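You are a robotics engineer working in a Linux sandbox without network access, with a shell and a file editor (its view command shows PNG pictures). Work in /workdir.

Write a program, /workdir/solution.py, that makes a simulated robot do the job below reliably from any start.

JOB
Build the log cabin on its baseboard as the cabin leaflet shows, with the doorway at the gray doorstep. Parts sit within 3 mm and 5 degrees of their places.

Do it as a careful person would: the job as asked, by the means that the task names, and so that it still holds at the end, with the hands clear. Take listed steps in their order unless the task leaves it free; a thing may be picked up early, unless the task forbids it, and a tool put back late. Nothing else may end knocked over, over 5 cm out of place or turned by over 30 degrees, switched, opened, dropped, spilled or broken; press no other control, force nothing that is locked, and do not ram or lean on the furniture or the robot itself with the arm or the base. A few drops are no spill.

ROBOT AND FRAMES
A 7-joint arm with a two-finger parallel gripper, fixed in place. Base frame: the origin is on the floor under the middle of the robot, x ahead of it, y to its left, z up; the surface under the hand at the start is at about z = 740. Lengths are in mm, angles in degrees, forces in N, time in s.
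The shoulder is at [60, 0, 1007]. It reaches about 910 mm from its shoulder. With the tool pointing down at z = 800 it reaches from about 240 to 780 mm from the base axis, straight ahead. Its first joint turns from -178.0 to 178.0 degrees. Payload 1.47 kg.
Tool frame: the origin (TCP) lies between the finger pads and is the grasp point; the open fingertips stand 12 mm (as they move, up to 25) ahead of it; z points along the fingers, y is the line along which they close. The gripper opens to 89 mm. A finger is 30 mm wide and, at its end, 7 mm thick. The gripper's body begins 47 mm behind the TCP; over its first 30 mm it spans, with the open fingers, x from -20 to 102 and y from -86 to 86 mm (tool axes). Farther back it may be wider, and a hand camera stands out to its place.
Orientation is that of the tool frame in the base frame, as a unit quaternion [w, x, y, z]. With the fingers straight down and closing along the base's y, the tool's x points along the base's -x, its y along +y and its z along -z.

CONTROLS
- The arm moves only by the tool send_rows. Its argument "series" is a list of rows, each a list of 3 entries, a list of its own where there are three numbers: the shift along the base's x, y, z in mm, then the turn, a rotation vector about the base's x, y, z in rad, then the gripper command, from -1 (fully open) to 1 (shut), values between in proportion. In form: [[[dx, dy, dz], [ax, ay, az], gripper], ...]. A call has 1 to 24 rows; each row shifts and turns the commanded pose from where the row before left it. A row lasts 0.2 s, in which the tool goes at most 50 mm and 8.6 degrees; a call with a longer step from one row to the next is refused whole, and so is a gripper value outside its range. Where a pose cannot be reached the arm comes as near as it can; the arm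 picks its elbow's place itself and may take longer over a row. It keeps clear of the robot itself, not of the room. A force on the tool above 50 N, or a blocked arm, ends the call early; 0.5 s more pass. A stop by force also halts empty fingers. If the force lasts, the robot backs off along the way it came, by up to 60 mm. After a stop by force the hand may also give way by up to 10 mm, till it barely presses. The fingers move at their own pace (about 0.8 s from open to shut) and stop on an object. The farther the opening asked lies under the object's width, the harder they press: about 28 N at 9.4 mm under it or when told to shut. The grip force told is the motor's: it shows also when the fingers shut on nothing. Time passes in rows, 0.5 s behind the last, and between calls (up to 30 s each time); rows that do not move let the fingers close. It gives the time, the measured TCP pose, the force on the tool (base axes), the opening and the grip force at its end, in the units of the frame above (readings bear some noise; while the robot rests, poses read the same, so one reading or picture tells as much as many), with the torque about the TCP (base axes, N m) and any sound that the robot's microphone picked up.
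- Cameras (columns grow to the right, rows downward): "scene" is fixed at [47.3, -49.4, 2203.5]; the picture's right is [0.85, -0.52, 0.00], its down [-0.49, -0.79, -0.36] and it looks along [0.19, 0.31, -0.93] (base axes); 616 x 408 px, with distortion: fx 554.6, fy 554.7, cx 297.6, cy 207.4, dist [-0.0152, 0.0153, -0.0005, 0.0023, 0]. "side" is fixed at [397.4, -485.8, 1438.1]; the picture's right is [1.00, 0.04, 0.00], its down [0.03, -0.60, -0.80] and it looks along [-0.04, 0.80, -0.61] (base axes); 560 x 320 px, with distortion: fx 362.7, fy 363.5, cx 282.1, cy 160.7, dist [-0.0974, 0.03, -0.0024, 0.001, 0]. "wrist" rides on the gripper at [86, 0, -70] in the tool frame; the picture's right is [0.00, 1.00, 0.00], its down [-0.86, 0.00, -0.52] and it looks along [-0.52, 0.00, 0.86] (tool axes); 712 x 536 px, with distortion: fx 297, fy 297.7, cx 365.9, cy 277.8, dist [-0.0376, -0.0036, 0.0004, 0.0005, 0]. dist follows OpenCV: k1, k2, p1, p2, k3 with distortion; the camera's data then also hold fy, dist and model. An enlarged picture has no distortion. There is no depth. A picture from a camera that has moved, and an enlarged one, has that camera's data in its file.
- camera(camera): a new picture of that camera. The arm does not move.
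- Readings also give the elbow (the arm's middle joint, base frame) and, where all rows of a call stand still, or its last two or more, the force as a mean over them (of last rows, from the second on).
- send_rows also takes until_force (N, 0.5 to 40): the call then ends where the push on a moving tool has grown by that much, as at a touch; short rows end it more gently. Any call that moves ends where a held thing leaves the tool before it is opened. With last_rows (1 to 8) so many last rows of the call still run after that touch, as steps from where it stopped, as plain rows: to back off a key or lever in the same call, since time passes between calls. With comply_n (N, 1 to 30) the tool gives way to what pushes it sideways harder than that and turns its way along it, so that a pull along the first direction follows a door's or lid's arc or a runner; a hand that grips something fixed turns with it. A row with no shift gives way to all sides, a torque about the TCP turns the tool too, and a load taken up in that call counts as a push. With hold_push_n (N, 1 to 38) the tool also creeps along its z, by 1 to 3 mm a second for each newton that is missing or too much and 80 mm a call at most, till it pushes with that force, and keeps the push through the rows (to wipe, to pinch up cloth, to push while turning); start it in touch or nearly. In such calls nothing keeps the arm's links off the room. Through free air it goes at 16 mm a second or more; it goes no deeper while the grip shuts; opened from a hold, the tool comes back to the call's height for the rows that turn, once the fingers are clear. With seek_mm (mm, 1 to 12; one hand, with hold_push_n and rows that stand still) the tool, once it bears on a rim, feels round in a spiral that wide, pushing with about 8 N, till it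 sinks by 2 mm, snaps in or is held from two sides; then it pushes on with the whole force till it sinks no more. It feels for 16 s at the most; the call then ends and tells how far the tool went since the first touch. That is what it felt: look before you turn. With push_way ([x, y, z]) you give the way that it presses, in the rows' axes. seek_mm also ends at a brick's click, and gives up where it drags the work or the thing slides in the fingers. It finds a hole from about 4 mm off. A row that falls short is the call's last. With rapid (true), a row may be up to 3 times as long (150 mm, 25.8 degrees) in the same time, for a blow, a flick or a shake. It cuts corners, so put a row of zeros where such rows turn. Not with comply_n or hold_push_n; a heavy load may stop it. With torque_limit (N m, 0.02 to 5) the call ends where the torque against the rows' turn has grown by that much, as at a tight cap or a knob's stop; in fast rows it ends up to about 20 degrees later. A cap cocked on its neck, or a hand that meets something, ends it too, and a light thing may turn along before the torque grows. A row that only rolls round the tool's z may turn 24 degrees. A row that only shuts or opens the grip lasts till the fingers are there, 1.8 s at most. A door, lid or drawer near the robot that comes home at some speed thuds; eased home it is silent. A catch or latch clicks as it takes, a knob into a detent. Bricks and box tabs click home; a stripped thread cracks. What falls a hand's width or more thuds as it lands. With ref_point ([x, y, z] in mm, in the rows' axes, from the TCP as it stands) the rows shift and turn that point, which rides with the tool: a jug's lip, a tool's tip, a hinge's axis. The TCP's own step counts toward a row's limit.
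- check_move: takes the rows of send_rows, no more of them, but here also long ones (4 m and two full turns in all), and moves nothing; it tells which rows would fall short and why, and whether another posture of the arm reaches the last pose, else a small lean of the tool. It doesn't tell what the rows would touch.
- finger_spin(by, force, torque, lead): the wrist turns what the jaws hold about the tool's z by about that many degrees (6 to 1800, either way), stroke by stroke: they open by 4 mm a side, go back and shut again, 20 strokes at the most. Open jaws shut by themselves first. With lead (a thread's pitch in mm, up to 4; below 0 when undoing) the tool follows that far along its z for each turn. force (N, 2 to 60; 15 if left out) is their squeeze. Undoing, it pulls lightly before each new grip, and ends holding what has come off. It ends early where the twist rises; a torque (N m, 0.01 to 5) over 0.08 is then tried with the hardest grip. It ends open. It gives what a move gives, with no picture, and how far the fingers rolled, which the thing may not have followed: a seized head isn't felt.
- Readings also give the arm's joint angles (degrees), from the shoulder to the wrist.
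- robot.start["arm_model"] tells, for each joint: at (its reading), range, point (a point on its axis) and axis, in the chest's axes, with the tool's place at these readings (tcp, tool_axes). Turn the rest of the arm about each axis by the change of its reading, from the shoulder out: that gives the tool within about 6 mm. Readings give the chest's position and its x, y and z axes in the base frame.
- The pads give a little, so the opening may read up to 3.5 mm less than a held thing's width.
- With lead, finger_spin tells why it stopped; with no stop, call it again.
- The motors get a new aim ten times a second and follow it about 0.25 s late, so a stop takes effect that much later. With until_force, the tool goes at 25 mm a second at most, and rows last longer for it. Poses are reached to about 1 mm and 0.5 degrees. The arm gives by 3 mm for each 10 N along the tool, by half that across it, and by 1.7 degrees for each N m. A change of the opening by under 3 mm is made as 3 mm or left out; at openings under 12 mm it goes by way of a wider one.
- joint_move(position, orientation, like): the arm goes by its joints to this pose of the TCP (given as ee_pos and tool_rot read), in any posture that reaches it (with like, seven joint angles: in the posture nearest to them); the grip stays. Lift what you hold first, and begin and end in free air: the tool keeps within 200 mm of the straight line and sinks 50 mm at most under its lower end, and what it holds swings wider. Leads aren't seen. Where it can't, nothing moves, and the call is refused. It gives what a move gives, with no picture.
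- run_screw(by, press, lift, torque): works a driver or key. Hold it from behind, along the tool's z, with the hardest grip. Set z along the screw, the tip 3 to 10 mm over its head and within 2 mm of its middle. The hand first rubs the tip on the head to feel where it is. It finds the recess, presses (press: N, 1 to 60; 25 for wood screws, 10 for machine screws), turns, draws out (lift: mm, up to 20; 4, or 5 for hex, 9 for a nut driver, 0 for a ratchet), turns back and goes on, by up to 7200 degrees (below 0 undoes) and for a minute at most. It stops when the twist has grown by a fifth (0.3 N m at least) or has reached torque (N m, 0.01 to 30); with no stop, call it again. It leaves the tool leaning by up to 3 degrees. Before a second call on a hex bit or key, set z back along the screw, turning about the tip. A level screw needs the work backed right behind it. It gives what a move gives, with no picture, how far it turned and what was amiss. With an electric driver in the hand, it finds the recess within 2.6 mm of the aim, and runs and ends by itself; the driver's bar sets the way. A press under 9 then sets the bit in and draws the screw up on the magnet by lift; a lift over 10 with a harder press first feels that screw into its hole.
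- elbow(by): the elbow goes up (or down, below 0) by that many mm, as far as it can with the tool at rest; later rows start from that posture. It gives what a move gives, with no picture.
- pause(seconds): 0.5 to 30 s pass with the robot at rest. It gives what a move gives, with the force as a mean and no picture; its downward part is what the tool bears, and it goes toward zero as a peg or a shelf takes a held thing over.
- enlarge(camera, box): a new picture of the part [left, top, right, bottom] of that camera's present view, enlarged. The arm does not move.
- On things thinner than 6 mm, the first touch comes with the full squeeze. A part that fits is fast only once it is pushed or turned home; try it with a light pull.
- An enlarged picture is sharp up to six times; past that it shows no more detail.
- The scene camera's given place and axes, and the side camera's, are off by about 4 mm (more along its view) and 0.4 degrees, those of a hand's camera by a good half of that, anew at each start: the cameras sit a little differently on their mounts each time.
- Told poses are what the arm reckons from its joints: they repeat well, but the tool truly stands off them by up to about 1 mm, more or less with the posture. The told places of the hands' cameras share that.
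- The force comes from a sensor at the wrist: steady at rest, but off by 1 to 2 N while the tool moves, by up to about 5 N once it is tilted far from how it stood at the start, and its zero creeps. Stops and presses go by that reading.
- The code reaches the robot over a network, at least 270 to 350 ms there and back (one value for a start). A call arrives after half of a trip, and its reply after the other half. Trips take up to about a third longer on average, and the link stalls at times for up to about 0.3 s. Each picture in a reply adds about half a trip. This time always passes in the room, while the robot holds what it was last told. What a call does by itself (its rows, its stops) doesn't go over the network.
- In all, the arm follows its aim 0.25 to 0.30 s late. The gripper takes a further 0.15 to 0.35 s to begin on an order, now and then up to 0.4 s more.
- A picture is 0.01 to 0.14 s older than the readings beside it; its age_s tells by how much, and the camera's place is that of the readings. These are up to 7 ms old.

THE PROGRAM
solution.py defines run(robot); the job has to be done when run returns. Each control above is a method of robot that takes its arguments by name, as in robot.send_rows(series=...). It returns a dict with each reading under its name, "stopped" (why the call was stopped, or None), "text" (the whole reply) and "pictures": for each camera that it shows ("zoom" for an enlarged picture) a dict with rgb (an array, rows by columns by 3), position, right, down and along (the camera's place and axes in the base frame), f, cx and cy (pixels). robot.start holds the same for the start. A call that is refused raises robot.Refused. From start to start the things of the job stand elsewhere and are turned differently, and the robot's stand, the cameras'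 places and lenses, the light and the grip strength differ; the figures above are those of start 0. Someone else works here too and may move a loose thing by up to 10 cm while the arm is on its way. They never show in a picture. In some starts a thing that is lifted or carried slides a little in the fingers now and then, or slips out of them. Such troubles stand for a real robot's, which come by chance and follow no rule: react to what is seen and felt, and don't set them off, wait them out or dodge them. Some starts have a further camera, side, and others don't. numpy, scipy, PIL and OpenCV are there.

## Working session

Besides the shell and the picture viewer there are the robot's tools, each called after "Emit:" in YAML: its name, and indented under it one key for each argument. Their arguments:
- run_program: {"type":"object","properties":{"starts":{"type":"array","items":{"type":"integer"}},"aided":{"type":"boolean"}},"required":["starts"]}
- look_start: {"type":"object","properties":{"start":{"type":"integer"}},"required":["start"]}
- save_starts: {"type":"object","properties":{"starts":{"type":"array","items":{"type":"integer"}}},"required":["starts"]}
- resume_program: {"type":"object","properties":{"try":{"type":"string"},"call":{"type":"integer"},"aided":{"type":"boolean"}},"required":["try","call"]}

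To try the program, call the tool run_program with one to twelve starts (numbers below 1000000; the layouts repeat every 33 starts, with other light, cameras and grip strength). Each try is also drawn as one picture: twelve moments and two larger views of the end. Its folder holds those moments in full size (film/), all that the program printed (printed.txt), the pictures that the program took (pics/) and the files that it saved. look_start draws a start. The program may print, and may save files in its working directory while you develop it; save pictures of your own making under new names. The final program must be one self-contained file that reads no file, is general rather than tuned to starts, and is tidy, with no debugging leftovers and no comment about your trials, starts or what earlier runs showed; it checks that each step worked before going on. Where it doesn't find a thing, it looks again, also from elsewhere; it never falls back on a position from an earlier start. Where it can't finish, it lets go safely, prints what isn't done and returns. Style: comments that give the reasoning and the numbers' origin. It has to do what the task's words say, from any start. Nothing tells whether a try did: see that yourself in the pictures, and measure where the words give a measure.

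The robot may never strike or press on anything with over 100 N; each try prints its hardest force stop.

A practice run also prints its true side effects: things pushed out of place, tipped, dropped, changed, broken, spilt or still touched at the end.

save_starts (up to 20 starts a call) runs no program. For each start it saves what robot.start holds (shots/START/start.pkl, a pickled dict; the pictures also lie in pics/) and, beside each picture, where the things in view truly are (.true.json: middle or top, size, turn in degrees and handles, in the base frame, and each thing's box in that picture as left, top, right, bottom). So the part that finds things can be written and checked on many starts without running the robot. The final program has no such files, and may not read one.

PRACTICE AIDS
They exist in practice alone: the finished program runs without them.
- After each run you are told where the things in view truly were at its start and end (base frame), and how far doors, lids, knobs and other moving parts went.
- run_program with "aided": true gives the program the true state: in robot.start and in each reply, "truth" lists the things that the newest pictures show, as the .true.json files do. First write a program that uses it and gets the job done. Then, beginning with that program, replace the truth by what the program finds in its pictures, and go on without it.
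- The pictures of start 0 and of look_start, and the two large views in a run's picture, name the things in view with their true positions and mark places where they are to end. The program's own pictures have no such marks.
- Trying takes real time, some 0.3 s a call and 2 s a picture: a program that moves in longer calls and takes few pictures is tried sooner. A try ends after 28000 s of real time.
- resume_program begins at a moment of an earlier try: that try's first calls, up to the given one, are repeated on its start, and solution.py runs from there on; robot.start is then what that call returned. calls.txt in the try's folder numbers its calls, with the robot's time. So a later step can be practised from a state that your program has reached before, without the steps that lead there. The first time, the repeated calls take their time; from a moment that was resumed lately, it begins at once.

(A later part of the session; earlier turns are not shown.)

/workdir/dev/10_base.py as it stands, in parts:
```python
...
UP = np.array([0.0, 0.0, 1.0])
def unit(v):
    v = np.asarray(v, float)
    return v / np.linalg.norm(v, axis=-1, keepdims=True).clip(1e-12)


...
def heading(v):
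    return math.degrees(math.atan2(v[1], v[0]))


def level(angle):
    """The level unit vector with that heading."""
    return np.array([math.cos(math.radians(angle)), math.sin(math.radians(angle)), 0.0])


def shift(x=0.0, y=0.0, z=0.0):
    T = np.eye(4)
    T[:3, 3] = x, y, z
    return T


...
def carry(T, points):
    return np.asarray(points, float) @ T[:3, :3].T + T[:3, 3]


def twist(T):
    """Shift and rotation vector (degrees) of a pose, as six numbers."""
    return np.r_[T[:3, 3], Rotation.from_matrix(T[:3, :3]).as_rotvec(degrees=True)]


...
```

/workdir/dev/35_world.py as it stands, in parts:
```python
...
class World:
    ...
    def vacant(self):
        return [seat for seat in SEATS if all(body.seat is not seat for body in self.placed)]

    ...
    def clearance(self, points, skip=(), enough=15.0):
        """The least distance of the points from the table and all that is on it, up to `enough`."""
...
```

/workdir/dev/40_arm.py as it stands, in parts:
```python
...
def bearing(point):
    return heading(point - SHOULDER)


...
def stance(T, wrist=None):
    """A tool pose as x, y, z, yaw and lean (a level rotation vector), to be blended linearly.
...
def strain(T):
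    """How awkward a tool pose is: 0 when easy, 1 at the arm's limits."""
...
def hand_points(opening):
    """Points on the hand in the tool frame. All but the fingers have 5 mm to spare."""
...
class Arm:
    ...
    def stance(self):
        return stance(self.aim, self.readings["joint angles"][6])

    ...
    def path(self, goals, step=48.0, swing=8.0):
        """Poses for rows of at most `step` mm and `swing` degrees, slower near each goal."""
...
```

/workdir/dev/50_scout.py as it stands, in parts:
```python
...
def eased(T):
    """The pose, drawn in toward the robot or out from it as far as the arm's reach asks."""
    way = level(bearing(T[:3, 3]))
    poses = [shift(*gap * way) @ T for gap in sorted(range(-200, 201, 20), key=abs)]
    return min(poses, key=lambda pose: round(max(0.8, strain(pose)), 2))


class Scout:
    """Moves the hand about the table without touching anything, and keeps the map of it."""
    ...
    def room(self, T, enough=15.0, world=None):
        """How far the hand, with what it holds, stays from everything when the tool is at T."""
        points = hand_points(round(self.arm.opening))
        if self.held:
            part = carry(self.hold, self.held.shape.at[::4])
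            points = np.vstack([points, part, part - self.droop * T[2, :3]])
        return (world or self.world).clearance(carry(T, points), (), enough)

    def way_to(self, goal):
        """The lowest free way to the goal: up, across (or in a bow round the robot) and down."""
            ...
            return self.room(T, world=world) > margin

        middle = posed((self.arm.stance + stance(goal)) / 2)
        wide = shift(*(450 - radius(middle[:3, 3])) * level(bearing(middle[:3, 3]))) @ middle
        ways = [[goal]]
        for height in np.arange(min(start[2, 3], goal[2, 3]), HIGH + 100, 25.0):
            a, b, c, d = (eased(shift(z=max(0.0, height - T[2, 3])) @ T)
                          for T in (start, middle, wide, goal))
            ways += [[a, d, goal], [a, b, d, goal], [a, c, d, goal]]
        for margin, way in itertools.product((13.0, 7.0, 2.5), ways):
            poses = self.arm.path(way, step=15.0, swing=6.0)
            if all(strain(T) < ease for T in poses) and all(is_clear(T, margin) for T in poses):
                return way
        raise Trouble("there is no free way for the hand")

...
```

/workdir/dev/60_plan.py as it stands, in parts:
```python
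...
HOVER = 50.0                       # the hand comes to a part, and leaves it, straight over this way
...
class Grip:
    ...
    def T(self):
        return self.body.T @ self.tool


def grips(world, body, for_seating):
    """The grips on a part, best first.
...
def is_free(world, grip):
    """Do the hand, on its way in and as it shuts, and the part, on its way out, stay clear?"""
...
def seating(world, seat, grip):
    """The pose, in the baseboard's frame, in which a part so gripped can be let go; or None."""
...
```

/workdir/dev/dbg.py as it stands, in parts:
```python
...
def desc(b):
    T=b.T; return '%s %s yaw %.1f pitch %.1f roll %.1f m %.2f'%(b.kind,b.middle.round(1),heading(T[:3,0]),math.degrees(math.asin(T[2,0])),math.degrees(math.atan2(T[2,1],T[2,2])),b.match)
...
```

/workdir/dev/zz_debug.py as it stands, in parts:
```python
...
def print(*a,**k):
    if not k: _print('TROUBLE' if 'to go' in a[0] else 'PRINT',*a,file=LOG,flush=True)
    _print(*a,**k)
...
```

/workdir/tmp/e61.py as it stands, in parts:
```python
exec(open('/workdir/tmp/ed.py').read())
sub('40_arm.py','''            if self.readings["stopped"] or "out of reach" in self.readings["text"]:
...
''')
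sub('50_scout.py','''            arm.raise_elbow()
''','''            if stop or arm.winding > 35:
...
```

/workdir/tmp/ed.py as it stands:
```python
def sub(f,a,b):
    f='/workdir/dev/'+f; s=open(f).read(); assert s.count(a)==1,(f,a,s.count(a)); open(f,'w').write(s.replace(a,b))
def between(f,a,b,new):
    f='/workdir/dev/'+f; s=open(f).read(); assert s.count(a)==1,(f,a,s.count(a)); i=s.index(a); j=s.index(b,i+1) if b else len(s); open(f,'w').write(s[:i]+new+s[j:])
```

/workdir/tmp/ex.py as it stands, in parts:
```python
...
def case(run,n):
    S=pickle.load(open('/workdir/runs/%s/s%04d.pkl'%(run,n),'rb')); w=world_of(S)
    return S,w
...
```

```bash
cd /workdir; cat dev/70_build.py; cat tmp/ex.py
```

```text
# ---------------------------------------------------------------- handling the parts

def surroundings(body, spare):
    low, high = body.shape.low - spare, body.shape.high + spare
    return carry(body.T, box(low[0], high[0], low[1], high[1], low[2], high[2]))


class Handler(Scout):
    """Picks parts up, sets them down and pushes them."""

    def __init__(self, robot):
        super().__init__(robot)
        self.width = 0.0           # the opening with which the held part was taken
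        self.used = []             # where parts were set down since the last one went to its seat

    def pick(self, grip, skew=3.0):
        """Takes a part up. It may be `skew` mm wider between the pads than when it lies square."""
        body, arm = grip.body, self.arm
        arm.grip(grip.opening)
        self.travel(grip.T @ shift(z=-HOVER))
        self.world.misses.append(grip.T)           # till the part is seen to come along
        # A last look, as someone may have moved the part while the arm was on its way.
        seen = body.T
        view = self.shot(surroundings(body, 30))
        dark = np.median(view.sample(view.project(body.points[None])[0]).max(2)) < 25
        fit_along(body, [view], SLIDING, self.world.cabin + self.world.loose, shift(*body.middle))
        if dark and body.match < 0.45:
            body.T = seen                          # the hand's own shadow hides it
        elif body.match < 0.15 or abs(body.points - carry(seen, body.shape.points)).max() > 5:
            body.T = seen
            raise Trouble(f"the {body.name} isn't where it was seen")
        T = grip.T
        self.go(T @ shift(z=-28))
        self.go(T, step=4.0, until_force=5)
        arm.grip(0.0)
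        if not 0.45 * grip.width < arm.opening < grip.opening - 3.5:
            raise Trouble(f"the fingers shut to {arm.opening:.0f} mm on the {body.name}")
        self.world.loose.remove(body)
        self.held, self.hold, self.width, body.aloft = body, grip.hold, arm.opening, True
        # The usual clearance allows for a log to slide down the pads. A gable reaches 38 mm up
        # between them, and can slide 25 mm farther without falling out.
        self.droop = 25.0 if body.kind == "gable" and body.upright else 0.0
        # The part may be caught under another, so the first of the way is felt.
        self.go(T @ shift(z=-8), step=4.0, until_force=8)
        self.go(T @ shift(z=-HOVER), step=15.0)
        self.check_hold()
        self.world.misses.pop()
        # The pads give, so that the opening may read up to 3.5 mm less than the width.
        if not -4.2 < self.width - grip.width < skew:
            raise Trouble(f"the {body.name} has turned between the pads")

    def check_hold(self):
        if self.arm.opening < self.width - 4:
            raise Trouble(f"the {self.held.name} slipped out")

    def let_go(self, spare=8.0):
        """Opens the fingers a little. The part counts as loose where the hand had it."""
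        body, self.held = self.held, None
        body.T, body.aloft = self.arm.pose @ self.hold, False
        self.world.loose.append(body)
        self.arm.grip(min(FULL_OPEN, self.width + spare + 1))
        return body

    def withdraw(self):
        """Draws the fingers straight back; over the back slope the arm's reach cuts that short."""
        ways = [self.arm.aim @ shift(z=-back) for back in (HOVER, 40, 30, 22)]
        self.go(self.arm.aim @ shift(z=-8), step=8.0)
        self.go(next((T for T in ways if strain(T) < 0.97), ways[-1]))

    def put(self, spots):
        """Sets the held part down on the first of the spots that suits the hand; gives its pose.

        A spot that has just been used has led nowhere, and is passed over. If none is left, it
        will do, and the fingers may touch down before the part, which then sinks the last bit.
        """
        world, hand = self.world, hand_points(round(self.width + 11))
        demands = (3, 0.8, self.used), (12, 0.95, ())
        for pose, lift, ease, used in ((pose, *demand) for demand in demands
                                       for pose in spots(world, self.held)):
            T = pose @ inv(self.hold)
            way = [shift(z=lift) @ T @ shift(z=-back) for back in (0, 20, HOVER)]
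            if all(math.dist(pose[:3, 3], spot) > 25 for spot in used) and all(
                    strain(P) < ease and world.clearance(carry(P, hand), (), 2) > 1.3 for P in way):
                break
        else:
            raise Trouble(f"there is no room to set the {self.held.name} down")
        self.used.append(pose[:3, 3])
        self.travel(shift(z=30 + self.droop) @ T)
        self.check_hold()
        # A part that has slid in the fingers may land early.
        if not self.arm.move(shift(z=8) @ T, step=4.0, until_force=4):
            self.arm.move(shift(z=-6) @ T, step=1.5, until_force=4)
        self.check_hold()
        self.let_go(10.0)
        self.arm.settle()
        self.withdraw()
        return pose

    def shove(self, start, *way):
        """Pushes with the shut fingers from a tool pose through further ones."""
        self.arm.grip(0.0)
        self.travel(start @ shift(z=-HOVER))
        self.go(start @ shift(z=-25))
        self.go(start, step=4.0, until_force=5)
        self.arm.move(*way, step=2.5, until_force=6)
        self.go(shift(*10 * unit((start - way[-1])[:3, 3])) @ self.arm.aim, step=4.0)
        self.withdraw()

    def drag(self, start, end):
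        """Presses lightly on a part with the shut fingers, whose pads take it along."""
        self.arm.grip(0.0)
        self.travel(start @ shift(z=-HOVER))
        self.go(start @ shift(z=-15))
        if self.arm.move(shift(z=-9) @ start, step=1.5, until_force=3):
            self.arm.move(shift(*(end - start)[:3, 3]) @ self.arm.aim, step=2.5, hold_push_n=5)
        self.arm.move(self.arm.aim @ shift(z=-15), step=8.0)
        self.arm.settle(1.0)                       # holding the push has shifted the commanded pose
        self.withdraw()

    def free_hand(self):
        """Backs off after a step has failed, and sets down what the hand still holds."""
        arm = self.arm
        arm.settle()
        if self.held and arm.opening < self.width - 4:
            self.held = None
        if not self.held and arm.asked == 0 and arm.opening > 4:
            arm.grip(min(FULL_OPEN, arm.opening + 9))
        self.droop = 40.0                          # the part may have slid or swivelled unseen
        for _ in range(3):
            if self.room(arm.pose, enough=20.0) < 20:
                arm.move(arm.aim @ shift(z=-30), step=5.0, until_force=15)
        if self.world.cabin_lost:
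            self.world.relocate(self.survey(self.world.table))
        if self.held:
            self.put(free_spots)


# ---------------------------------------------------------------- building

def share_of_tolerance(off):
    """A misfit as a share of the 3 mm and 5 degrees that the job allows."""
    return max(np.linalg.norm(off[:3]) / 3.0, np.linalg.norm(off[3:]) / 5.0)


class Builder(Handler):
    """Sets the parts into the cabin, one seat after the other."""

    def __init__(self, robot):
        super().__init__(robot)
        self.checked = True        # whether the cabin was looked at since it may have been jogged
        self.settings = collections.Counter()      # how often a part was let go in each seat

    def find_cabin(self, views, trust=1.0):
        """Measures where the cabin stands. Its height is known by touch.

        Only the baseboard is fitted, as walls that have drifted would draw the fit along.
        """
        world, before = self.world, self.world.base.T
        fit([world.base], views, [3, 3, 0.01, 0.01, 0.01, 0.7],
            world.placed + world.loose + [self.held] * bool(self.held), (4, 2, 1.2))
        seen, world.base.T = world.base.T, before
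        if world.cabin_lost:
            raise Trouble("the baseboard isn't where it was seen")
        moved = np.linalg.norm((seen - before)[:3, 3]) > 2.5       # more than a picture can err
        world.move_cabin(seen if moved else blend(before, seen, trust))

    def line_up(self, pose):
        """Measures the held part and the cabin in one picture; gives the tool's pose for seating.

        For that a part is held beside its wall, and a slat past the roof's end, so that it
        stands out against other colours.
        """
        world, body = self.world, self.held
        place = world.base.T @ pose
        T = place @ inv(self.hold)
        axis, gap, away = (0, 32, T[:3, 0]) if body.kind == "slat" else (
            1, 38, (place - world.base.T)[:3, 3])
        aside = gap * unit(place[:3, axis] * [1, 1, 0]) * np.sign(place[:3, axis] @ away)
        self.travel(eased(shift(*aside + 70 * UP) @ T))
        self.check_hold()
        view = self.shot(carry(self.arm.aim, box(-20, 130, -85, 85, 80, 80)))
        self.check_hold()
        body.T = view.tool @ self.hold
        # One slanting view errs by some 0.5 mm, nearly as much as the arm, so it counts in part.
        self.find_cabin([view], 0.6)
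        # The pads leave the part free only to slide and swivel between them.
        give, pads = 0.3 if body.kind == "slat" else 1.0, view.tool @ shift(z=15)
        before = body.T
        fit_along(body, [view], [5, 0.5, give, 0.2, 1.5 * give, 0.3], world.cabin, pads)
        self.hold = inv(view.tool) @ body.T
        # A part that sits as it was taken shows half of its outline or more. One picture can't well
        # tell a large slide from a swivel; a new grip settles that.
        if body.match < 0.45 or abs(twist(inv(pads) @ body.T @ inv(before) @ pads)).max() > 3:
            raise Trouble(f"the {body.name} has slid in the fingers")
        # The blur round a part's end makes it seem 0.4 mm farther ahead than it is.
        return world.base.T @ pose @ inv(self.hold) @ shift(x=0.4)

    def set_in(self, seat, pose):
        """Lowers the held part into its seat, and lets go once it has sunk all the way."""
        # The notches have 0.7 mm of play, which adds up from course to course. The first try aims
        # halfway to where the notches below were seen, and later ones by that play to each side.
        drift = self.world.drift_under(seat)
        for share, along, across in ((0.5, 0, 0), (1, 0, 0), (1, 0.7, 0), (1, -0.7, 0),
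                                     (1, 0, 0.7), (1, 0, -0.7), (1, 1.4, 0), (1, -1.4, 0)):
            aim = shift(*share * drift) @ pose @ shift(along, across)
            T = self.line_up(aim)
            up = (self.world.base.T @ pose)[:3, 2] * np.sign(pose[2, 2])
            self.go(shift(*(APPROACH + self.droop) * up) @ T, step=25.0)
            if self.arm.move(shift(*13 * up) @ T, step=5.0, until_force=6):
                raise Trouble(f"something is in the way of the {seat.name}")
            # A slat isn't pressed down, which would twist it out of the fingers.
            depth = 0 if seat.kind == "slat" else 6
            touched = self.arm.move(shift(*-depth * up) @ T, step=1.2, until_force=4)
            self.check_hold()
            # A log whose notch has missed stays 4.9 mm high, or half that on its round shoulder.
            if (self.arm.pose - T)[:3, 3] @ up < 2.0 and (touched or not depth):
                if depth:
                    self.draw_to(T[:3, 3] + self.world.base.T[:3, :3] @ (pose - aim)[:3, 3])
                self.settings[seat] += 1
                self.used.clear()
                body = self.let_go()
                self.withdraw()
                return body
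            self.go(shift(*26 * up) @ T, step=10.0)
        raise Trouble(f"the {seat.name} doesn't go in")

    def draw_to(self, point):
        """Draws a part that has sunk in sideways to its true place; the wall below follows."""
        way = (point - self.arm.pose[:3, 3]) * [1, 1, 0]
        if np.linalg.norm(way) > 0.5:
            self.go(shift(*way) @ self.arm.aim, step=2.0)

    def misfit(self, body, seat):
        """Looks at a part in the cabin; gives how far it is off its seat, along its own axes."""
        world = self.world
        views = self.look_across(body)
        self.find_cabin(views)
        place = min((world.base.T @ seat.T @ twin for twin in TWINS[seat.kind]),
                    key=lambda T: np.linalg.norm(T - body.T))
        body.T = place
        if seat.kind == "slat":
            fit_along(body, views, [3, 3, 3, 3, 2, 2], world.cabin, None)
        else:
            fit([body], views, [3, 3, 3, 0.3, 2, 2], world.cabin, (5, 2.5, 1.2))
        if body.match < 0.4:
            raise Trouble(f"the {seat.name} isn't to be seen in its seat")
        return twist(inv(place) @ body.T)

    def accept(self, body, seat, strict=False):
        """Counts the part as built in if it is seen in its seat, after a nudge if need be."""
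        world = self.world
        off = self.misfit(body, seat)
        for past in (0, 1, 2):
            ways = list(nudges(world, body, seat, past))
            if not ways or share_of_tolerance(off * [0, 1, 1, 1, 1, 1]) > 1.5:
                break
            for way in ways:
                self.shove(*way)
            off = self.misfit(body, seat)
        body.error = share_of_tolerance(off)
        # The measurement is good to about 0.5 mm, so a strict look keeps that in hand. A slat that
        # lies flat against its stop would gain nothing by being set anew.
        if body.error > (1.5 if seat.kind == "slat" else 0.83 if strict else 1.0):
            return False
        world.loose.remove(body)
        world.placed.append(body)
        body.seat = seat
        if seat.kind != "slat":
            body.drift = (inv(world.base.T) @ body.T - seat.T)[:3, 3] * [1, 1, 0]
            body.T = world.base.T @ seat.T
        return True

    def check_cabin(self):
        """Looks again at the parts that may have been jogged. Those amiss count as loose again."""
        for body in self.world.topmost:
            self.accept(self.world.unseat(body), body.seat)
        self.checked = True

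    def prepare(self, body):
        """Does the next thing that is needed before a part can be taken for its seat."""
        world, tight = self.world, self.world.tightened()
        grip = any_grip(world, body) or any_grip(tight, body)
        way = None if grip else freeing(tight, body)
        if not (grip or way):
            other = hindrance(tight, body)
            if other:
                return self.prepare(world.unseat(other))
            way = freeing(tight, body, anyhow=True)
        if way:
            drag, start, end = way
            world.shoves.append((body.middle, drag, heading((end - start)[:3, 3])))
            (self.drag if drag else self.shove)(start, end)
        elif not grip:
            raise Trouble(f"the {body.name} can't be gripped")
        elif body.upright:
            self.pick(grip)
            self.put(free_spots)
        else:
            self.pick(grip)
            pose = self.put(ledge_spots)
            if body.kind == "gable":
                self.shove(*righting(pose))

    def advance(self):
        """Fills the next seat, or does one thing that is needed first."""
        world = self.world
        # Whatever lies loose by the cabin or on other parts is in the way, and goes first.
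        strays = world.strays if world.vacant else []
        if not (strays or self.checked):
            return self.check_cabin()
        seat = world.vacant[0]
        parts = strays or [body for body in world.loose if body.kind == seat.kind]
        if not parts:
            raise Trouble(f"no {NAMES[seat.kind]} is to be seen")
        body = self.examine(min(parts, key=lambda part: (
            not world.raised(part), not part.upright, radius(part.middle))))
        if body.kind != seat.kind or len(strays) > 1:
            return self.prepare(body)
        strict = self.settings[seat] < 2
        if strays and is_near(world, body, seat) and self.accept(body, seat, strict):
            return None
        for grip in grips(world, body, for_seating=True) if body.upright else ():
            pose = seating(world, seat, grip) if is_free(world, grip) else None
            if pose is not None:
                self.pick(grip, skew=0.8)
                self.checked &= len(world.vacant) > 1      # the whole roof gets a last look
                return self.accept(self.set_in(seat, pose), seat, strict)
        return self.prepare(body)

    def recover(self, again):
        """Frees the hand after a trouble, and makes the map good if there is reason to doubt it."""
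        self.free_hand()
        if self.world.missing:
            self.checked = False                   # a part may have fallen on the cabin
        if self.world.missing or self.world.surplus or again:
            self.take_stock()

    def build(self):
        """Works through the seats, with a bounded number of tries for each."""
        rounds, troubles = collections.Counter(), collections.Counter()
        shaken = False
        while self.undone or not self.checked:
            stage = len(self.undone)
            rounds[stage] += 1
            if rounds[stage] > 30 or troubles[stage] > 9:
                return
            try:
                if not self.mapped:
                    self.map_table()
                elif shaken:
                    self.recover(troubles[stage] > 1)
                shaken = False
                self.advance()
            except (Trouble, self.robot.Refused, ValueError, cv2.error) as trouble:
                # The last two come from fits to pictures that show next to nothing.
                print(f"With {stage} parts to go: {trouble}.")
                troubles[stage] += 1
                shaken = True

    @property
    def undone(self):
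        return self.world.vacant if self.mapped else SEATS

    def retire(self):
        """Leaves the hand empty and high over the table."""
        arm = self.arm
        with contextlib.suppress(Trouble, self.robot.Refused):
            if self.held:
                self.free_hand()
        if self.held:
            # No free spot was to be had, so the part goes down where the hand is.
            arm.move(shift(z=TABLE_Z - arm.aim[2, 3]) @ arm.aim, step=5.0, until_force=4)
            self.let_go()
        arm.move(eased(shift(z=max(0.0, HIGH - arm.aim[2, 3])) @ arm.aim))


def run(robot):
    builder = Builder(robot)
    try:
        builder.build()
    finally:
        builder.retire()
    faults = [f"the {seat.name} isn't in" for seat in builder.undone]
    if builder.mapped:
        faults += [f"the {body.seat.name} is off its place" for body in builder.world.placed
                   if body.error > 1]
    if not (faults or builder.checked):
        faults = ["the roof didn't get its last look"]
    print("Not done: " + "; ".join(faults) + "." if faults else
          "The cabin is built; each part was seen in its seat.")
exec(open('/workdir/dev/load.py').read())
def looks(run,a,b):
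    return [int(l.split()[0]) for l in open('/workdir/runs/%s/calls.txt'%run) if l.strip().endswith('enlarge') and a<int(l.split()[0])<=b]
def case(run,n):
    S=pickle.load(open('/workdir/runs/%s/s%04d.pkl'%(run,n),'rb')); w=world_of(S)
    return S,w
def views_of(run,S,ns):
    return [View(loadpic(picfile(run,k)),S['asked'] if S['asked']>5 else 0,S['mount'],S['cast']) for k in ns]
```

```bash
cd /workdir; cat dev/zz_debug.py | sed -n 1,123p; cat dev/load.py; grep -n "no free way" -B12 -A6 runs/062_start160/log.txt | cut -c1-220 | tail -40
```

```text
# ======================= DEV ONLY
import pickle, time, traceback
np.set_printoptions(precision=1,suppress=True,linewidth=200)
LOG=open('log.txt','w')
def say(*a):
    print(*a,file=LOG,flush=True)
def desc(b):
    T=b.T; return '%s %s yaw %.1f pitch %.1f roll %.1f m %.2f'%(b.kind,b.middle.round(1),heading(T[:3,0]),math.degrees(math.asin(np.clip(T[2,0],-1,1))),math.degrees(math.atan2(T[2,1],T[2,2])),b.match)
def overlay(view,bodies,others=(),s=1.0,gam=0.7):
    im=cv2.resize((255*(view.rgb.clip(0,255)/255)**gam).astype('u1'),None,fx=s,fy=s,interpolation=cv2.INTER_CUBIC)
    for b in bodies:
        e=Edges(b,view,list(bodies)+list(others),1.5)
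        if not e.count: continue
        g,w=e.pull(np.zeros(e.count),0.4)
        for u,ww,su in zip(view.project(e.at)[0],w,e.sure):
            c=((0,255,0) if su else (0,255,255)) if ww>.4 else ((255,0,0) if su else (255,0,255))
            cv2.circle(im,tuple(int(x) for x in ((u+.5)*s-.5)*16),16,c,-1,cv2.LINE_AA,4)
    return im
class Counting:
    def __init__(s,r): s.r=r; s.n=0; s.start=r.start; s.Refused=r.Refused; s.last=r.start; s.pics={}
    def __getattr__(s,k):
        f=getattr(s.r,k)
        def g(**kw):
            s.n+=1; j0=s.last.get('joint angles'); out=f(**kw); s.last=out
            if out.get('stopped') and 'as much as was asked' not in out['stopped']: say('   !',s.n,k,out['stopped'],out.get('contact_force'))
            if k=='send_rows' and VERBOSE: say(s.n,out['text'][:VERBOSE])
            if k=='joint_move': say('   unwind',s.n,j0,out['joint angles'],out['text'][:60])
            if 'sound' in out and out['sound']: say('   sound',s.n,out['sound'])
            return out
        return g
def wrap_method(cls,name,after):
    f=getattr(cls,name)
    def g(self,*a,**k):
        r=f(self,*a,**k); after(self,r,*a,**k); return r
    setattr(cls,name,g)
def state(self):
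    w=self.world; pk=lambda L:[(b.kind,b.T,b.shape.points if b.kind=='lump' else None) for b in L]
    return dict(n=self.robot.n,mount=self.mount,cast=self.cast,bias=self.arm.bias,aim=self.arm.aim,asked=self.arm.asked,table=w.table,base=w.base.T,
        placed=pk(w.placed),seats=[SEATS.index(b.seat) for b in w.placed],loose=pk(w.loose),boards=pk(w.boards),lumps=pk(w.lumps),rails=pk(w.rails),drifts=[b.drift for b in w.placed],lens=(self.lens.f,self.lens.centre))
def world_of(S):
    w=World.__new__(World); w.table=S['table']; w.base=Body('base',S['base']); w.misses=[]; w.shoves=[]; w.grid=Grid(w.table @ shift(z=4), *TABLE / 2 - 12, 3.0)
    for k in ('placed','loose','boards','lumps','rails'): setattr(w,k,[Body(a,T,None if P is None else Shape([('table',P)])) for a,T,P in S.get(k,[])])
    for b,d in zip(w.placed,S.get('drifts',[])): b.drift=d
    for b,k in zip(w.placed,S.get('seats',range(20))): b.seat=SEATS[k]
    w.base.match=1
    return w
def revive(robot,S):
    global RESUMED; RESUMED=1
    self=Builder.__new__(Builder); robot.n=S['n']; self.robot=robot
    a=self.arm=Arm.__new__(Arm); a.robot=robot; a.readings=robot.start; a.bias=S['bias']; a.aim=S['aim'] if np.linalg.norm((a.pose-S['aim'])[:3,3])<3 else a.pose; a.asked=S['asked']
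    self.lens=View.__new__(View); self.lens.f,self.lens.centre=S['lens']
    self.mount,self.cast,self.world,self.held,self.hold=S['mount'],S['cast'],world_of(S),None,None
    self.surveys=1; self.used=[]; self.droop=0.0; self.mapped=True; self.checked=True; self.settings=collections.Counter()
    return self
VERBOSE=0; RESUME=None; TEST=None
def a_shot(self,v,*a): v.n=self.robot.n; self.views=getattr(self,'views',[])[-3:]+[v]
wrap_method(Scout,'shot',a_shot)
def a_map(self,r):
    w=self.world; say(self.robot.n,'map',desc(w.base),'mount',twist(self.mount).round(2).tolist(),'tz %.1f'%w.table[2,3],'boards',len(w.boards),'lumps',len(w.lumps),'rails',len(w.rails),{k:sum(b.kind==k for b in w.loose) for k in TWINS})
wrap_method(Scout,'map_table',a_map)
wrap_method(Scout,'examine',lambda s,r,b,again=False:say(s.robot.n,' examine'+' AGAIN'*again,desc(r)))
wrap_method(Handler,'pick',lambda s,r,g,**k:say(s.robot.n,' pick',desc(g.body),'hold',twist(g.hold@turn(x=180))[:3],'lean %.0f'%angle_between(g.T[:3,2],-UP),'open %.1f -> %.1f'%(g.opening,s.arm.opening)))
wrap_method(Handler,'put',lambda s,r,p:say(s.robot.n,' put',desc(s.world.loose[-1])))
wrap_method(Handler,'shove',lambda s,r,a,*b:say(s.robot.n,' shove',a[:3,3],b[-1][:3,3]))
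_stock=Scout.take_stock
def take_stock(self):
    pickle.dump(state(self),open('k%04d.pkl'%self.robot.n,'wb')); say(self.robot.n,' stock: missing',dict(self.world.missing),'surplus',dict(self.world.surplus))
    _stock(self); w=self.world
    say(self.robot.n,' stock done: missing',dict(w.missing),'surplus',dict(w.surplus),[desc(b) for b in w.loose if w.on_base(b) or w.raised(b)])
Scout.take_stock=take_stock
_send=Arm.send
def send(self,poses,**k):
    j0=self.readings['joint angles']; s0=self.stance
    r=_send(self,poses,**k)
    if r and 'short' in r: say('   short: from',s0,j0,'\n   to',stance(poses[-1]),'strain %.2f'%max(map(strain,poses)),'\n   at',self.stance,self.readings['joint angles'],self.readings['contact_force'])
    if r and 'left the tool' in r: say('   SLIP at',self.pose[:3,3],'t %.1f'%self.readings['clock'],'since grip %.1f'%(self.readings['clock']-getattr(self,'tgrip',0)),'opening',self.opening)
    if k.get('until_force')==4 and getattr(self,'target',None) is not None:
        say('   h %.1f'%(self.pose-self.target)[2,3],bool(r)); self.target=None
    return r
Arm.send=send
def a_grip(s,r,o):
    if o==0: s.tgrip=s.readings['clock']
wrap_method(Arm,'grip',a_grip)
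_line_up=Builder.line_up
def line_up(self,*a):
    h,b,n=self.hold,self.world.base.T,getattr(self,'views',[None])[-1]
    try:
        self.arm.target=_line_up(self,*a); return self.arm.target
    finally:
        if self.held and self.views[-1] is not n:
            say(self.robot.n,' line_up dhold',twist(shift(z=-15)@self.hold@inv(h)@shift(z=15)).round(2).tolist(),'m %.2f'%self.held.match,'dbase',twist(inv(b)@self.world.base.T)[[0,1,5]].round(2).tolist(),'m %.2f'%self.world.base.match)
            v=self.views[-1]; self.held.T=v.tool@self.hold
            cv2.imwrite('o%04d.jpg'%v.n,overlay(v,self.world.cabin+[self.held])[...,::-1])
Builder.line_up=line_up
def a_mis(s,r,b,seat):
    d=twist(inv(s.world.base.T@seat.T)@min((b.T@t for t in TWINS[b.kind]),key=lambda T:np.linalg.norm(T-s.world.base.T@seat.T)))
    say(s.robot.n,'==',seat.name,'off %.2f'%share_of_tolerance(r),d,'m %.2f'%b.match,'t %.0f'%s.arm.readings['clock'])
    for v in s.views[-2:]: cv2.imwrite('o%04d.jpg'%v.n,overlay(v,[b],s.world.cabin)[...,::-1])
wrap_method(Builder,'misfit',a_mis)
_advance=Builder.advance
def advance(self):
    pickle.dump(state(self),open('s%04d.pkl'%self.robot.n,'wb')); say(self.robot.n,'fetch',self.undone[0].name if self.undone else 'nothing')
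    return _advance(self)
Builder.advance=advance
_print=print
def print(*a,**k):
    if not k: _print('TROUBLE' if 'to go' in a[0] else 'PRINT',*a,file=LOG,flush=True)
    _print(*a,**k)
_run=run
def run(robot):
    try:
        if RESUME:
            import base64; b=revive(Counting(robot),pickle.loads(base64.b64decode(RESUME)))
            if TEST: TEST(b)
            else: b.build(); b.retire(); say('undone',[s.name for s in b.undone])
        elif TEST:
            b=Builder(Counting(robot)); b.map_table(); pickle.dump(state(b),open('s%04d.pkl'%b.robot.n,'wb')); TEST(b)
        else: _run(Counting(robot))
        say('END')
    except Exception: say(traceback.format_exc()); print(traceback.format_exc()[-200:])
wrap_method(Handler,'drag',lambda s,r,a,b:say(s.robot.n,' drag',a[:3,3],b[:3,3],s.arm.readings['text'][:0]))
import glob as _g
for _f in sorted(_g.glob('/workdir/dev/[0-9][0-9]_*.py'))+['/workdir/dev/dbg.py']: exec(compile(open(_f).read(),_f,'exec'))
170-TROUBLE With 1 parts to go: stopped in row 8: the held thing left the tool; the commanded pose is now the measured one.
171-1014  stock: missing {'slat': 1} surplus {}
172-1048  stock done: missing {} surplus {} []
173-1048 fetch upper front roof slat
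174-1056 == lower back roof slat off 1.56 [ 4.4  1.4 -0.8  2.3  0.   0. ] m 0.77 t 1898
175-1064  shove [211.  569.8 869.4] [218.  562.  869.4]
176-1071 == lower back roof slat off 0.54 [-0.2  1.3 -0.9  2.1  0.  -0. ] m 0.77 t 1925
177-1077 == lower front roof slat off 0.35 [ 0.5 -0.8  0.4  1.3  0.  -0.1] m 0.77 t 1935
178-1083 == upper back roof slat off 0.28 [-0.6  0.5  0.3  0.  -0.   0. ] m 0.64 t 1944
179-1083 fetch upper front roof slat
180-1090  examine slat [417.1 335.7 761.7] yaw 115.5 pitch 2.6 roll -0.1 m 0.53
181-1099  pick slat [417.5 335.5 761.7] yaw 115.3 pitch 2.6 roll -0.1 m 0.71 hold [-12.    0.   23.5] lean 13 open 52.6 -> 32.7
182:TROUBLE With 1 parts to go: there is no free way for the hand.
183-1110  put slat [456.7 278.5 752.7] yaw 45.2 pitch 0.0 roll -0.2 m 0.71
184-1110  stock: missing {} surplus {}
185-1148  stock done: missing {} surplus {} []
186-1148 fetch upper front roof slat
187-1154 == lower back roof slat off 0.56 [-0.4  1.4 -0.9  1.7 -0.   0. ] m 0.78 t 2072
188-1160 == lower front roof slat off 0.36 [ 0.5 -0.9  0.3  1.4 -0.  -0. ] m 0.76 t 2082
```

```bash
cd /workdir; cat > tmp/nf.py <<'E'
exec(open('/workdir/tmp/ex.py').read())
import sys
for run,n,mid,yaw in (('062_start160',1083,[417.5,335.5,761.7],115.3),('062_start162',723,None,None)):
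    S,w=case(run,n)
    sl=[b for b in w.loose if b.kind=='slat']
    print([desc(b) for b in sl])
    seat=w.vacant[0]; print(seat.name)
    for body in sl:
      for grip in grips(w,body,True):
        pose=seating(w,seat,grip) if is_free(w,grip) else None
        if pose is not None: break
      else: print('none'); continue
      place=w.base.T@pose; T=place@inv(grip.hold)
      axis,gap,away=(0,32,T[:3,0])
      aside=gap*unit(place[:3,axis]*[1,1,0])*np.sign(place[:3,axis]@away)
      goal=eased(shift(*aside+70*UP)@T); start=grip.T@shift(z=-HOVER)
      print('start',stance(start).round(0),strain(start),'goal',stance(goal).round(0),strain(goal), bearing(start[:3,3]),bearing(goal[:3,3]))
      class A(Arm):
        def __init__(s): s.aim=start; s.readings={'opening':32.7,'joint angles':[0]*6+[bearing(start[:3,3])-stance(start)[3]]}
      sc=Scout.__new__(Scout); sc.arm=A(); sc.world=w; sc.held=body; sc.hold=grip.hold; sc.droop=0; w.loose.remove(body)
      print('room',sc.room(start),sc.room(goal))
      try: print([stance(T).round(0) for T in sc.way_to(goal)])
      except Trouble as e:
        print(e)
        for h in (900,950,1000,1050,1100):
            a,d=(eased(shift(z=max(0,h-T[2,3]))@T) for T in (start,goal))
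            P=sc.arm.path([a,d,goal],15,6)
            print(h,'strain %.2f'%max(map(strain,P)),'room %.1f'%min(sc.room(T) for T in P),np.argmin([sc.room(T) for T in P]),len(P))
      w.loose.append(body)
E
python3 tmp/nf.py; grep -n "no free way" -B4 -A3 runs/062_start162/log.txt | cut -c1-200
```

```text
['slat [417.3 336.  763.1] yaw 115.5 pitch 2.6 roll 0.6 m 0.00']
upper front roof slat
start [420. 333. 835. 115.  11.   6.] 0.0 goal [215. 458. 966. 134.  23. -10.] 0.0 42.745617358881766 71.31244845324963
room 10.297189937703298 15.0
there is no free way for the hand
900 strain 0.00 room 0.0 1 25
950 strain 0.00 room -1.4 1 28
1000 strain 0.00 room -0.6 1 35
1050 strain 0.00 room -1.2 1 41
1100 strain 0.00 room -1.7 1 48
['slat [477.4 287.4 760.1] yaw -45.6 pitch 0.0 roll 0.0 m 0.00', 'slat [517.5 326.5 760.1] yaw -45.7 pitch -0.0 roll -0.0 m 0.00', 'slat [378.7 317.6 765.7] yaw -30.1 pitch 0.8 roll 2.9 m 0.00']
lower front roof slat
none
start [526. 318. 831. -46.   0.   0.] 0.0 goal [288. 410. 943. -49.  15. -17.] 0.003974959862291753 34.31418213687207 60.88143743274131
room 15.0 15.0
[array([526., 318., 906., -46.,   0.,   0.]), array([288., 410., 943., -49.,  15., -17.]), array([288., 410., 943., -49.,  15., -17.])]
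start [386. 309. 837. -30.   2.  -2.] 0.0 goal [288. 410. 943. -49.  15. -17.] 0.003974959862291753 43.43087315712582 60.88143743274131
room 1.6427214913798025 15.0
there is no free way for the hand
900 strain 0.00 room -4.2 1 19
950 strain 0.00 room -4.2 1 22
1000 strain 0.00 room -4.2 1 30
1050 strain 0.00 room -4.2 1 36
1100 strain 0.00 room -4.2 1 42
123-723 == lower back roof slat off 0.48 [1.  1.  0.1 1.5 0.2 0.1] m 0.79 t 1306
124-723 fetch lower front roof slat
125-731  examine slat [379.6 317.3 765.2] yaw -30.0 pitch 0.5 roll 0.4 m 0.62
126-740  pick slat [378.5 317.3 765.2] yaw -30.0 pitch 0.5 roll 0.4 m 0.77 hold [-11.7   0.   21.5] lean 10 open 44.6 -> 32.9
127:TROUBLE With 3 parts to go: there is no free way for the hand.
128-751  put slat [542.8  35.1 748.1] yaw 44.7 pitch 0.1 roll 0.2 m 0.77
129-751  stock: missing {} surplus {}
130-804  stock done: missing {} surplus {} []
```

```bash
cd /workdir; cat > tmp/e63.py <<'E'
exec(open('/workdir/tmp/ed.py').read())
sub('50_scout.py','''            ways += [[a, d, goal], [a, b, d, goal], [a, c, d, goal]]
''','''            ways += [[a, d, goal], [a, b, d, goal], [a, c, d, goal]]
        # From under the eaves, the hand first has to back out along its fingers.
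        out = start @ shift(z=-40)
        ways += [[out, eased(shift(z=max(0.0, (a - out)[2, 3])) @ out), *rest]
                 for a, *rest in ways[1:]]
''')
E
python3 tmp/e63.py; time python3 tmp/nf.py
```

```text
['slat [417.3 336.  763.1] yaw 115.5 pitch 2.6 roll 0.6 m 0.00']
upper front roof slat
start [420. 333. 835. 115.  11.   6.] 0.0 goal [215. 458. 966. 134.  23. -10.] 0.0 42.745617358881766 71.31244845324963
room 10.297189937703298 15.0
there is no free way for the hand
900 strain 0.00 room 0.0 1 25
950 strain 0.00 room -1.4 1 28
1000 strain 0.00 room -0.6 1 35
1050 strain 0.00 room -1.2 1 41
1100 strain 0.00 room -1.7 1 48
['slat [477.4 287.4 760.1] yaw -45.6 pitch 0.0 roll 0.0 m 0.00', 'slat [517.5 326.5 760.1] yaw -45.7 pitch -0.0 roll -0.0 m 0.00', 'slat [378.7 317.6 765.7] yaw -30.1 pitch 0.8 roll 2.9 m 0.00']
lower front roof slat
none
start [526. 318. 831. -46.   0.   0.] 0.0 goal [288. 410. 943. -49.  15. -17.] 0.003974959862291753 34.31418213687207 60.88143743274131
room 15.0 15.0
[array([526., 318., 906., -46.,   0.,   0.]), array([288., 410., 943., -49.,  15., -17.]), array([288., 410., 943., -49.,  15., -17.])]
start [386. 309. 837. -30.   2.  -2.] 0.0 goal [288. 410. 943. -49.  15. -17.] 0.003974959862291753 43.43087315712582 60.88143743274131
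room 1.6427214913798025 15.0
there is no free way for the hand
900 strain 0.00 room -4.2 1 19
950 strain 0.00 room -4.2 1 22
1000 strain 0.00 room -4.2 1 30
1050 strain 0.00 room -4.2 1 36
1100 strain 0.00 room -4.2 1 42
real	0m5.959s
user	0m5.379s
sys	0m0.183s
```

```bash
cd /workdir; sed -n 52,90p dev/50_scout.py; cat > tmp/nf2.py <<'E'
exec(open('/workdir/tmp/ex.py').read())
for run,n,idx in (('062_start160',1083,0),('062_start162',723,2)):
    S,w=case(run,n)
    body=[b for b in w.loose if b.kind=='slat'][idx]; seat=w.vacant[0]
    for grip in grips(w,body,True):
        pose=seating(w,seat,grip) if is_free(w,grip) else None
        if pose is not None: break
    w.loose.remove(body)
    print(run,'base',w.base.T[:3,3].round(0),'body in base',twist(inv(w.base.T)@body.T).round(0))
    for back in (50,60,70,80,90,110):
      row=[]
      for up in (0,10,20,30,50,80):
        T=shift(z=up)@grip.T@shift(z=-back)
        hp=carry(T,hand_points(33)); pp=carry(T@grip.hold,body.shape.at[::4])
        row.append('%.0f/%.0f'%(w.clearance(hp,(),15),w.clearance(pp,(),15)))
      print(back,row)
    T=shift(z=10)@grip.T@shift(z=-50); pp=carry(T@grip.hold,body.shape.at[::4])
    cl=np.array([w.clearance(p[None],(),15) for p in pp]); print('worst pt in base',carry(inv(w.base.T),pp[cl.argmin()]).round(0))
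E
python3 tmp/nf2.py; grep -n "def clearance" -A28 dev/35_world.py
```

```text
        points = hand_points(round(self.arm.opening))
        if self.held:
            part = carry(self.hold, self.held.shape.at[::4])
            points = np.vstack([points, part, part - self.droop * T[2, :3]])
        return (world or self.world).clearance(carry(T, points), (), enough)

    def way_to(self, goal):
        """The lowest free way to the goal: up, across (or in a bow round the robot) and down."""
        start, world = self.arm.aim, self.world
        if world is None:
            return shift(z=max(0.0, HIGH - start[2, 3])) @ start, goal
        if min(self.room(start), self.room(goal)) < 1:
            world = world.tightened()
        ends = [(T, self.room(T, world=world) - 2) for T in (start, goal)]
        ease = max(0.97, strain(start), strain(goal)) + 0.02

        def is_clear(T, margin):
            # Fast rows cut corners, so the hand keeps its margin. Only straight over the way's ends
            # may it be as near to things as it is at these.
            for end, room in ends:
                aside = np.r_[(T - end)[:2, 3], twist(inv(end) @ T)[3:]]
                margin = min(margin, room + 0.3 * np.linalg.norm(aside))
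            return self.room(T, world=world) > margin

        middle = posed((self.arm.stance + stance(goal)) / 2)
        wide = shift(*(450 - radius(middle[:3, 3])) * level(bearing(middle[:3, 3]))) @ middle
        ways = [[goal]]
        for height in np.arange(min(start[2, 3], goal[2, 3]), HIGH + 100, 25.0):
            a, b, c, d = (eased(shift(z=max(0.0, height - T[2, 3])) @ T)
                          for T in (start, middle, wide, goal))
            ways += [[a, d, goal], [a, b, d, goal], [a, c, d, goal]]
        # From under the eaves, the hand first has to back out along its fingers.
        out = start @ shift(z=-40)
        ways += [[out, eased(shift(z=max(0.0, (a - out)[2, 3])) @ out), *rest]
                 for a, *rest in ways[1:]]
        for margin, way in itertools.product((13.0, 7.0, 2.5), ways):
            poses = self.arm.path(way, step=15.0, swing=6.0)
            if all(strain(T) < ease for T in poses) and all(is_clear(T, margin) for T in poses):
                return way
062_start160 base [260. 445. 762.] body in base [186.  44.   1.   4.   0. 163.]
50 ['15/10', '15/8', '15/-1', '15/3', '15/13', '15/15']
60 ['15/8', '15/-0', '15/2', '15/7', '15/15', '15/15']
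70 ['15/1', '15/2', '15/9', '15/12', '15/15', '15/15']
80 ['15/3', '15/9', '15/12', '15/15', '15/15', '15/15']
90 ['15/9', '15/13', '15/15', '15/15', '15/15', '15/15']
110 ['15/15', '15/15', '15/15', '15/15', '15/15', '15/15']
worst pt in base [97. 56. 67.]
062_start162 base [299. 477. 761.] body in base [173. -43.   4.   3.  -0.  19.]
50 ['15/2', '15/-4', '15/-4', '15/1', '15/15', '15/15']
60 ['15/-3', '15/-4', '15/1', '15/9', '15/15', '15/15']
70 ['15/-3', '15/1', '15/9', '15/15', '15/15', '15/15']
80 ['15/1', '15/9', '15/15', '15/15', '15/15', '15/15']
90 ['15/9', '15/15', '15/15', '15/15', '15/15', '15/15']
110 ['15/15', '15/15', '15/15', '15/15', '15/15', '15/15']
worst pt in base [ 74. -63.  67.]
330:    def clearance(self, points, skip=(), enough=15.0):
331-        """The least distance of the points from the table and all that is on it, up to `enough`."""
332-        low, high = points.min(0), points.max(0)
333-        least = min(enough, low[2] - self.table[2, 3])
334-        bodies = [body for body in self.boards + self.obstacles if body not in skip]
335-        lows, highs = np.array([(body.low, body.high) for body in bodies]).transpose(1, 0, 2)
336-        for k in np.flatnonzero(((low < highs + least) & (high > lows - least)).all(1)):
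337-            if least < 0:
338-                break
339-            near = ((points > lows[k] - least) & (points < highs[k] + least)).all(1)
340-            least = bodies[k].distance(points[near]).min(initial=least)
341-        return least
342-
343-    def has_room(self, points, gap, but):
344-        """Are the points that far from all but the ground and that one part?"""
345-        return all(body.distance(points).min() > gap for body in self.obstacles
346-                   if body is not but and body.distance(points[:1])[0] < 250)
347-
348-    def room_round(self, body):
349-        """How far the part's points are, on average, from the things that could hinder a grip."""
350-        points = carry(body.T, body.shape.at[::8])
351-        others = [other for other in self.obstacles if other is not body]
352-        return np.min([other.distance(points) for other in others], axis=0).clip(0, 60).mean()
353-
354-    def discover(self, views, middle=None):
355-        """Adds the unknown parts that the views show, on the whole table or around a point."""
356-        # The pictures agree best at the height of the parts' tops.
357-        grid = Grid(self.table @ shift(z=16), *TABLE / 2 + 30, 2.0) if middle is None else \
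358-            Grid(shift(*middle[:2], self.table[2, 3] + 16), 220, 220, 2.0)
```

```bash
cd /workdir; cat > tmp/e64.py <<'E'
exec(open('/workdir/tmp/ed.py').read())
sub('50_scout.py','''        # From under the eaves, the hand first has to back out along its fingers.
        out = start @ shift(z=-40)
''','''        # A part whose end lies under the roof's overhang first has to come out sideways.
        out = shift(*45 * level(heading((start - world.base.T)[:3, 3]))) @ start
''')
E
python3 tmp/e64.py; time python3 tmp/nf.py
```

```text
['slat [417.3 336.  763.1] yaw 115.5 pitch 2.6 roll 0.6 m 0.00']
upper front roof slat
start [420. 333. 835. 115.  11.   6.] 0.0 goal [215. 458. 966. 134.  23. -10.] 0.0 42.745617358881766 71.31244845324963
room 10.297189937703298 15.0
[array([457., 307., 835., 115.,  11.,   6.]), array([457., 307., 885., 115.,  11.,   6.]), array([215., 458., 966., 134.,  23., -10.]), array([215., 458., 966., 134.,  23., -10.])]
['slat [477.4 287.4 760.1] yaw -45.6 pitch 0.0 roll 0.0 m 0.00', 'slat [517.5 326.5 760.1] yaw -45.7 pitch -0.0 roll -0.0 m 0.00', 'slat [378.7 317.6 765.7] yaw -30.1 pitch 0.8 roll 2.9 m 0.00']
lower front roof slat
none
start [526. 318. 831. -46.   0.   0.] 0.0 goal [288. 410. 943. -49.  15. -17.] 0.003974959862291753 34.31418213687207 60.88143743274131
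room 15.0 15.0
[array([526., 318., 906., -46.,   0.,   0.]), array([288., 410., 943., -49.,  15., -17.]), array([288., 410., 943., -49.,  15., -17.])]
start [386. 309. 837. -30.   2.  -2.] 0.0 goal [288. 410. 943. -49.  15. -17.] 0.003974959862291753 43.43087315712582 60.88143743274131
room 1.6427214913798025 15.0
[array([407., 269., 837., -30.,   2.,  -2.]), array([407., 269., 862., -30.,   2.,  -2.]), array([288., 410., 943., -49.,  15., -17.]), array([288., 410., 943., -49.,  15., -17.])]
real	0m2.442s
user	0m2.521s
sys	0m0.044s
```

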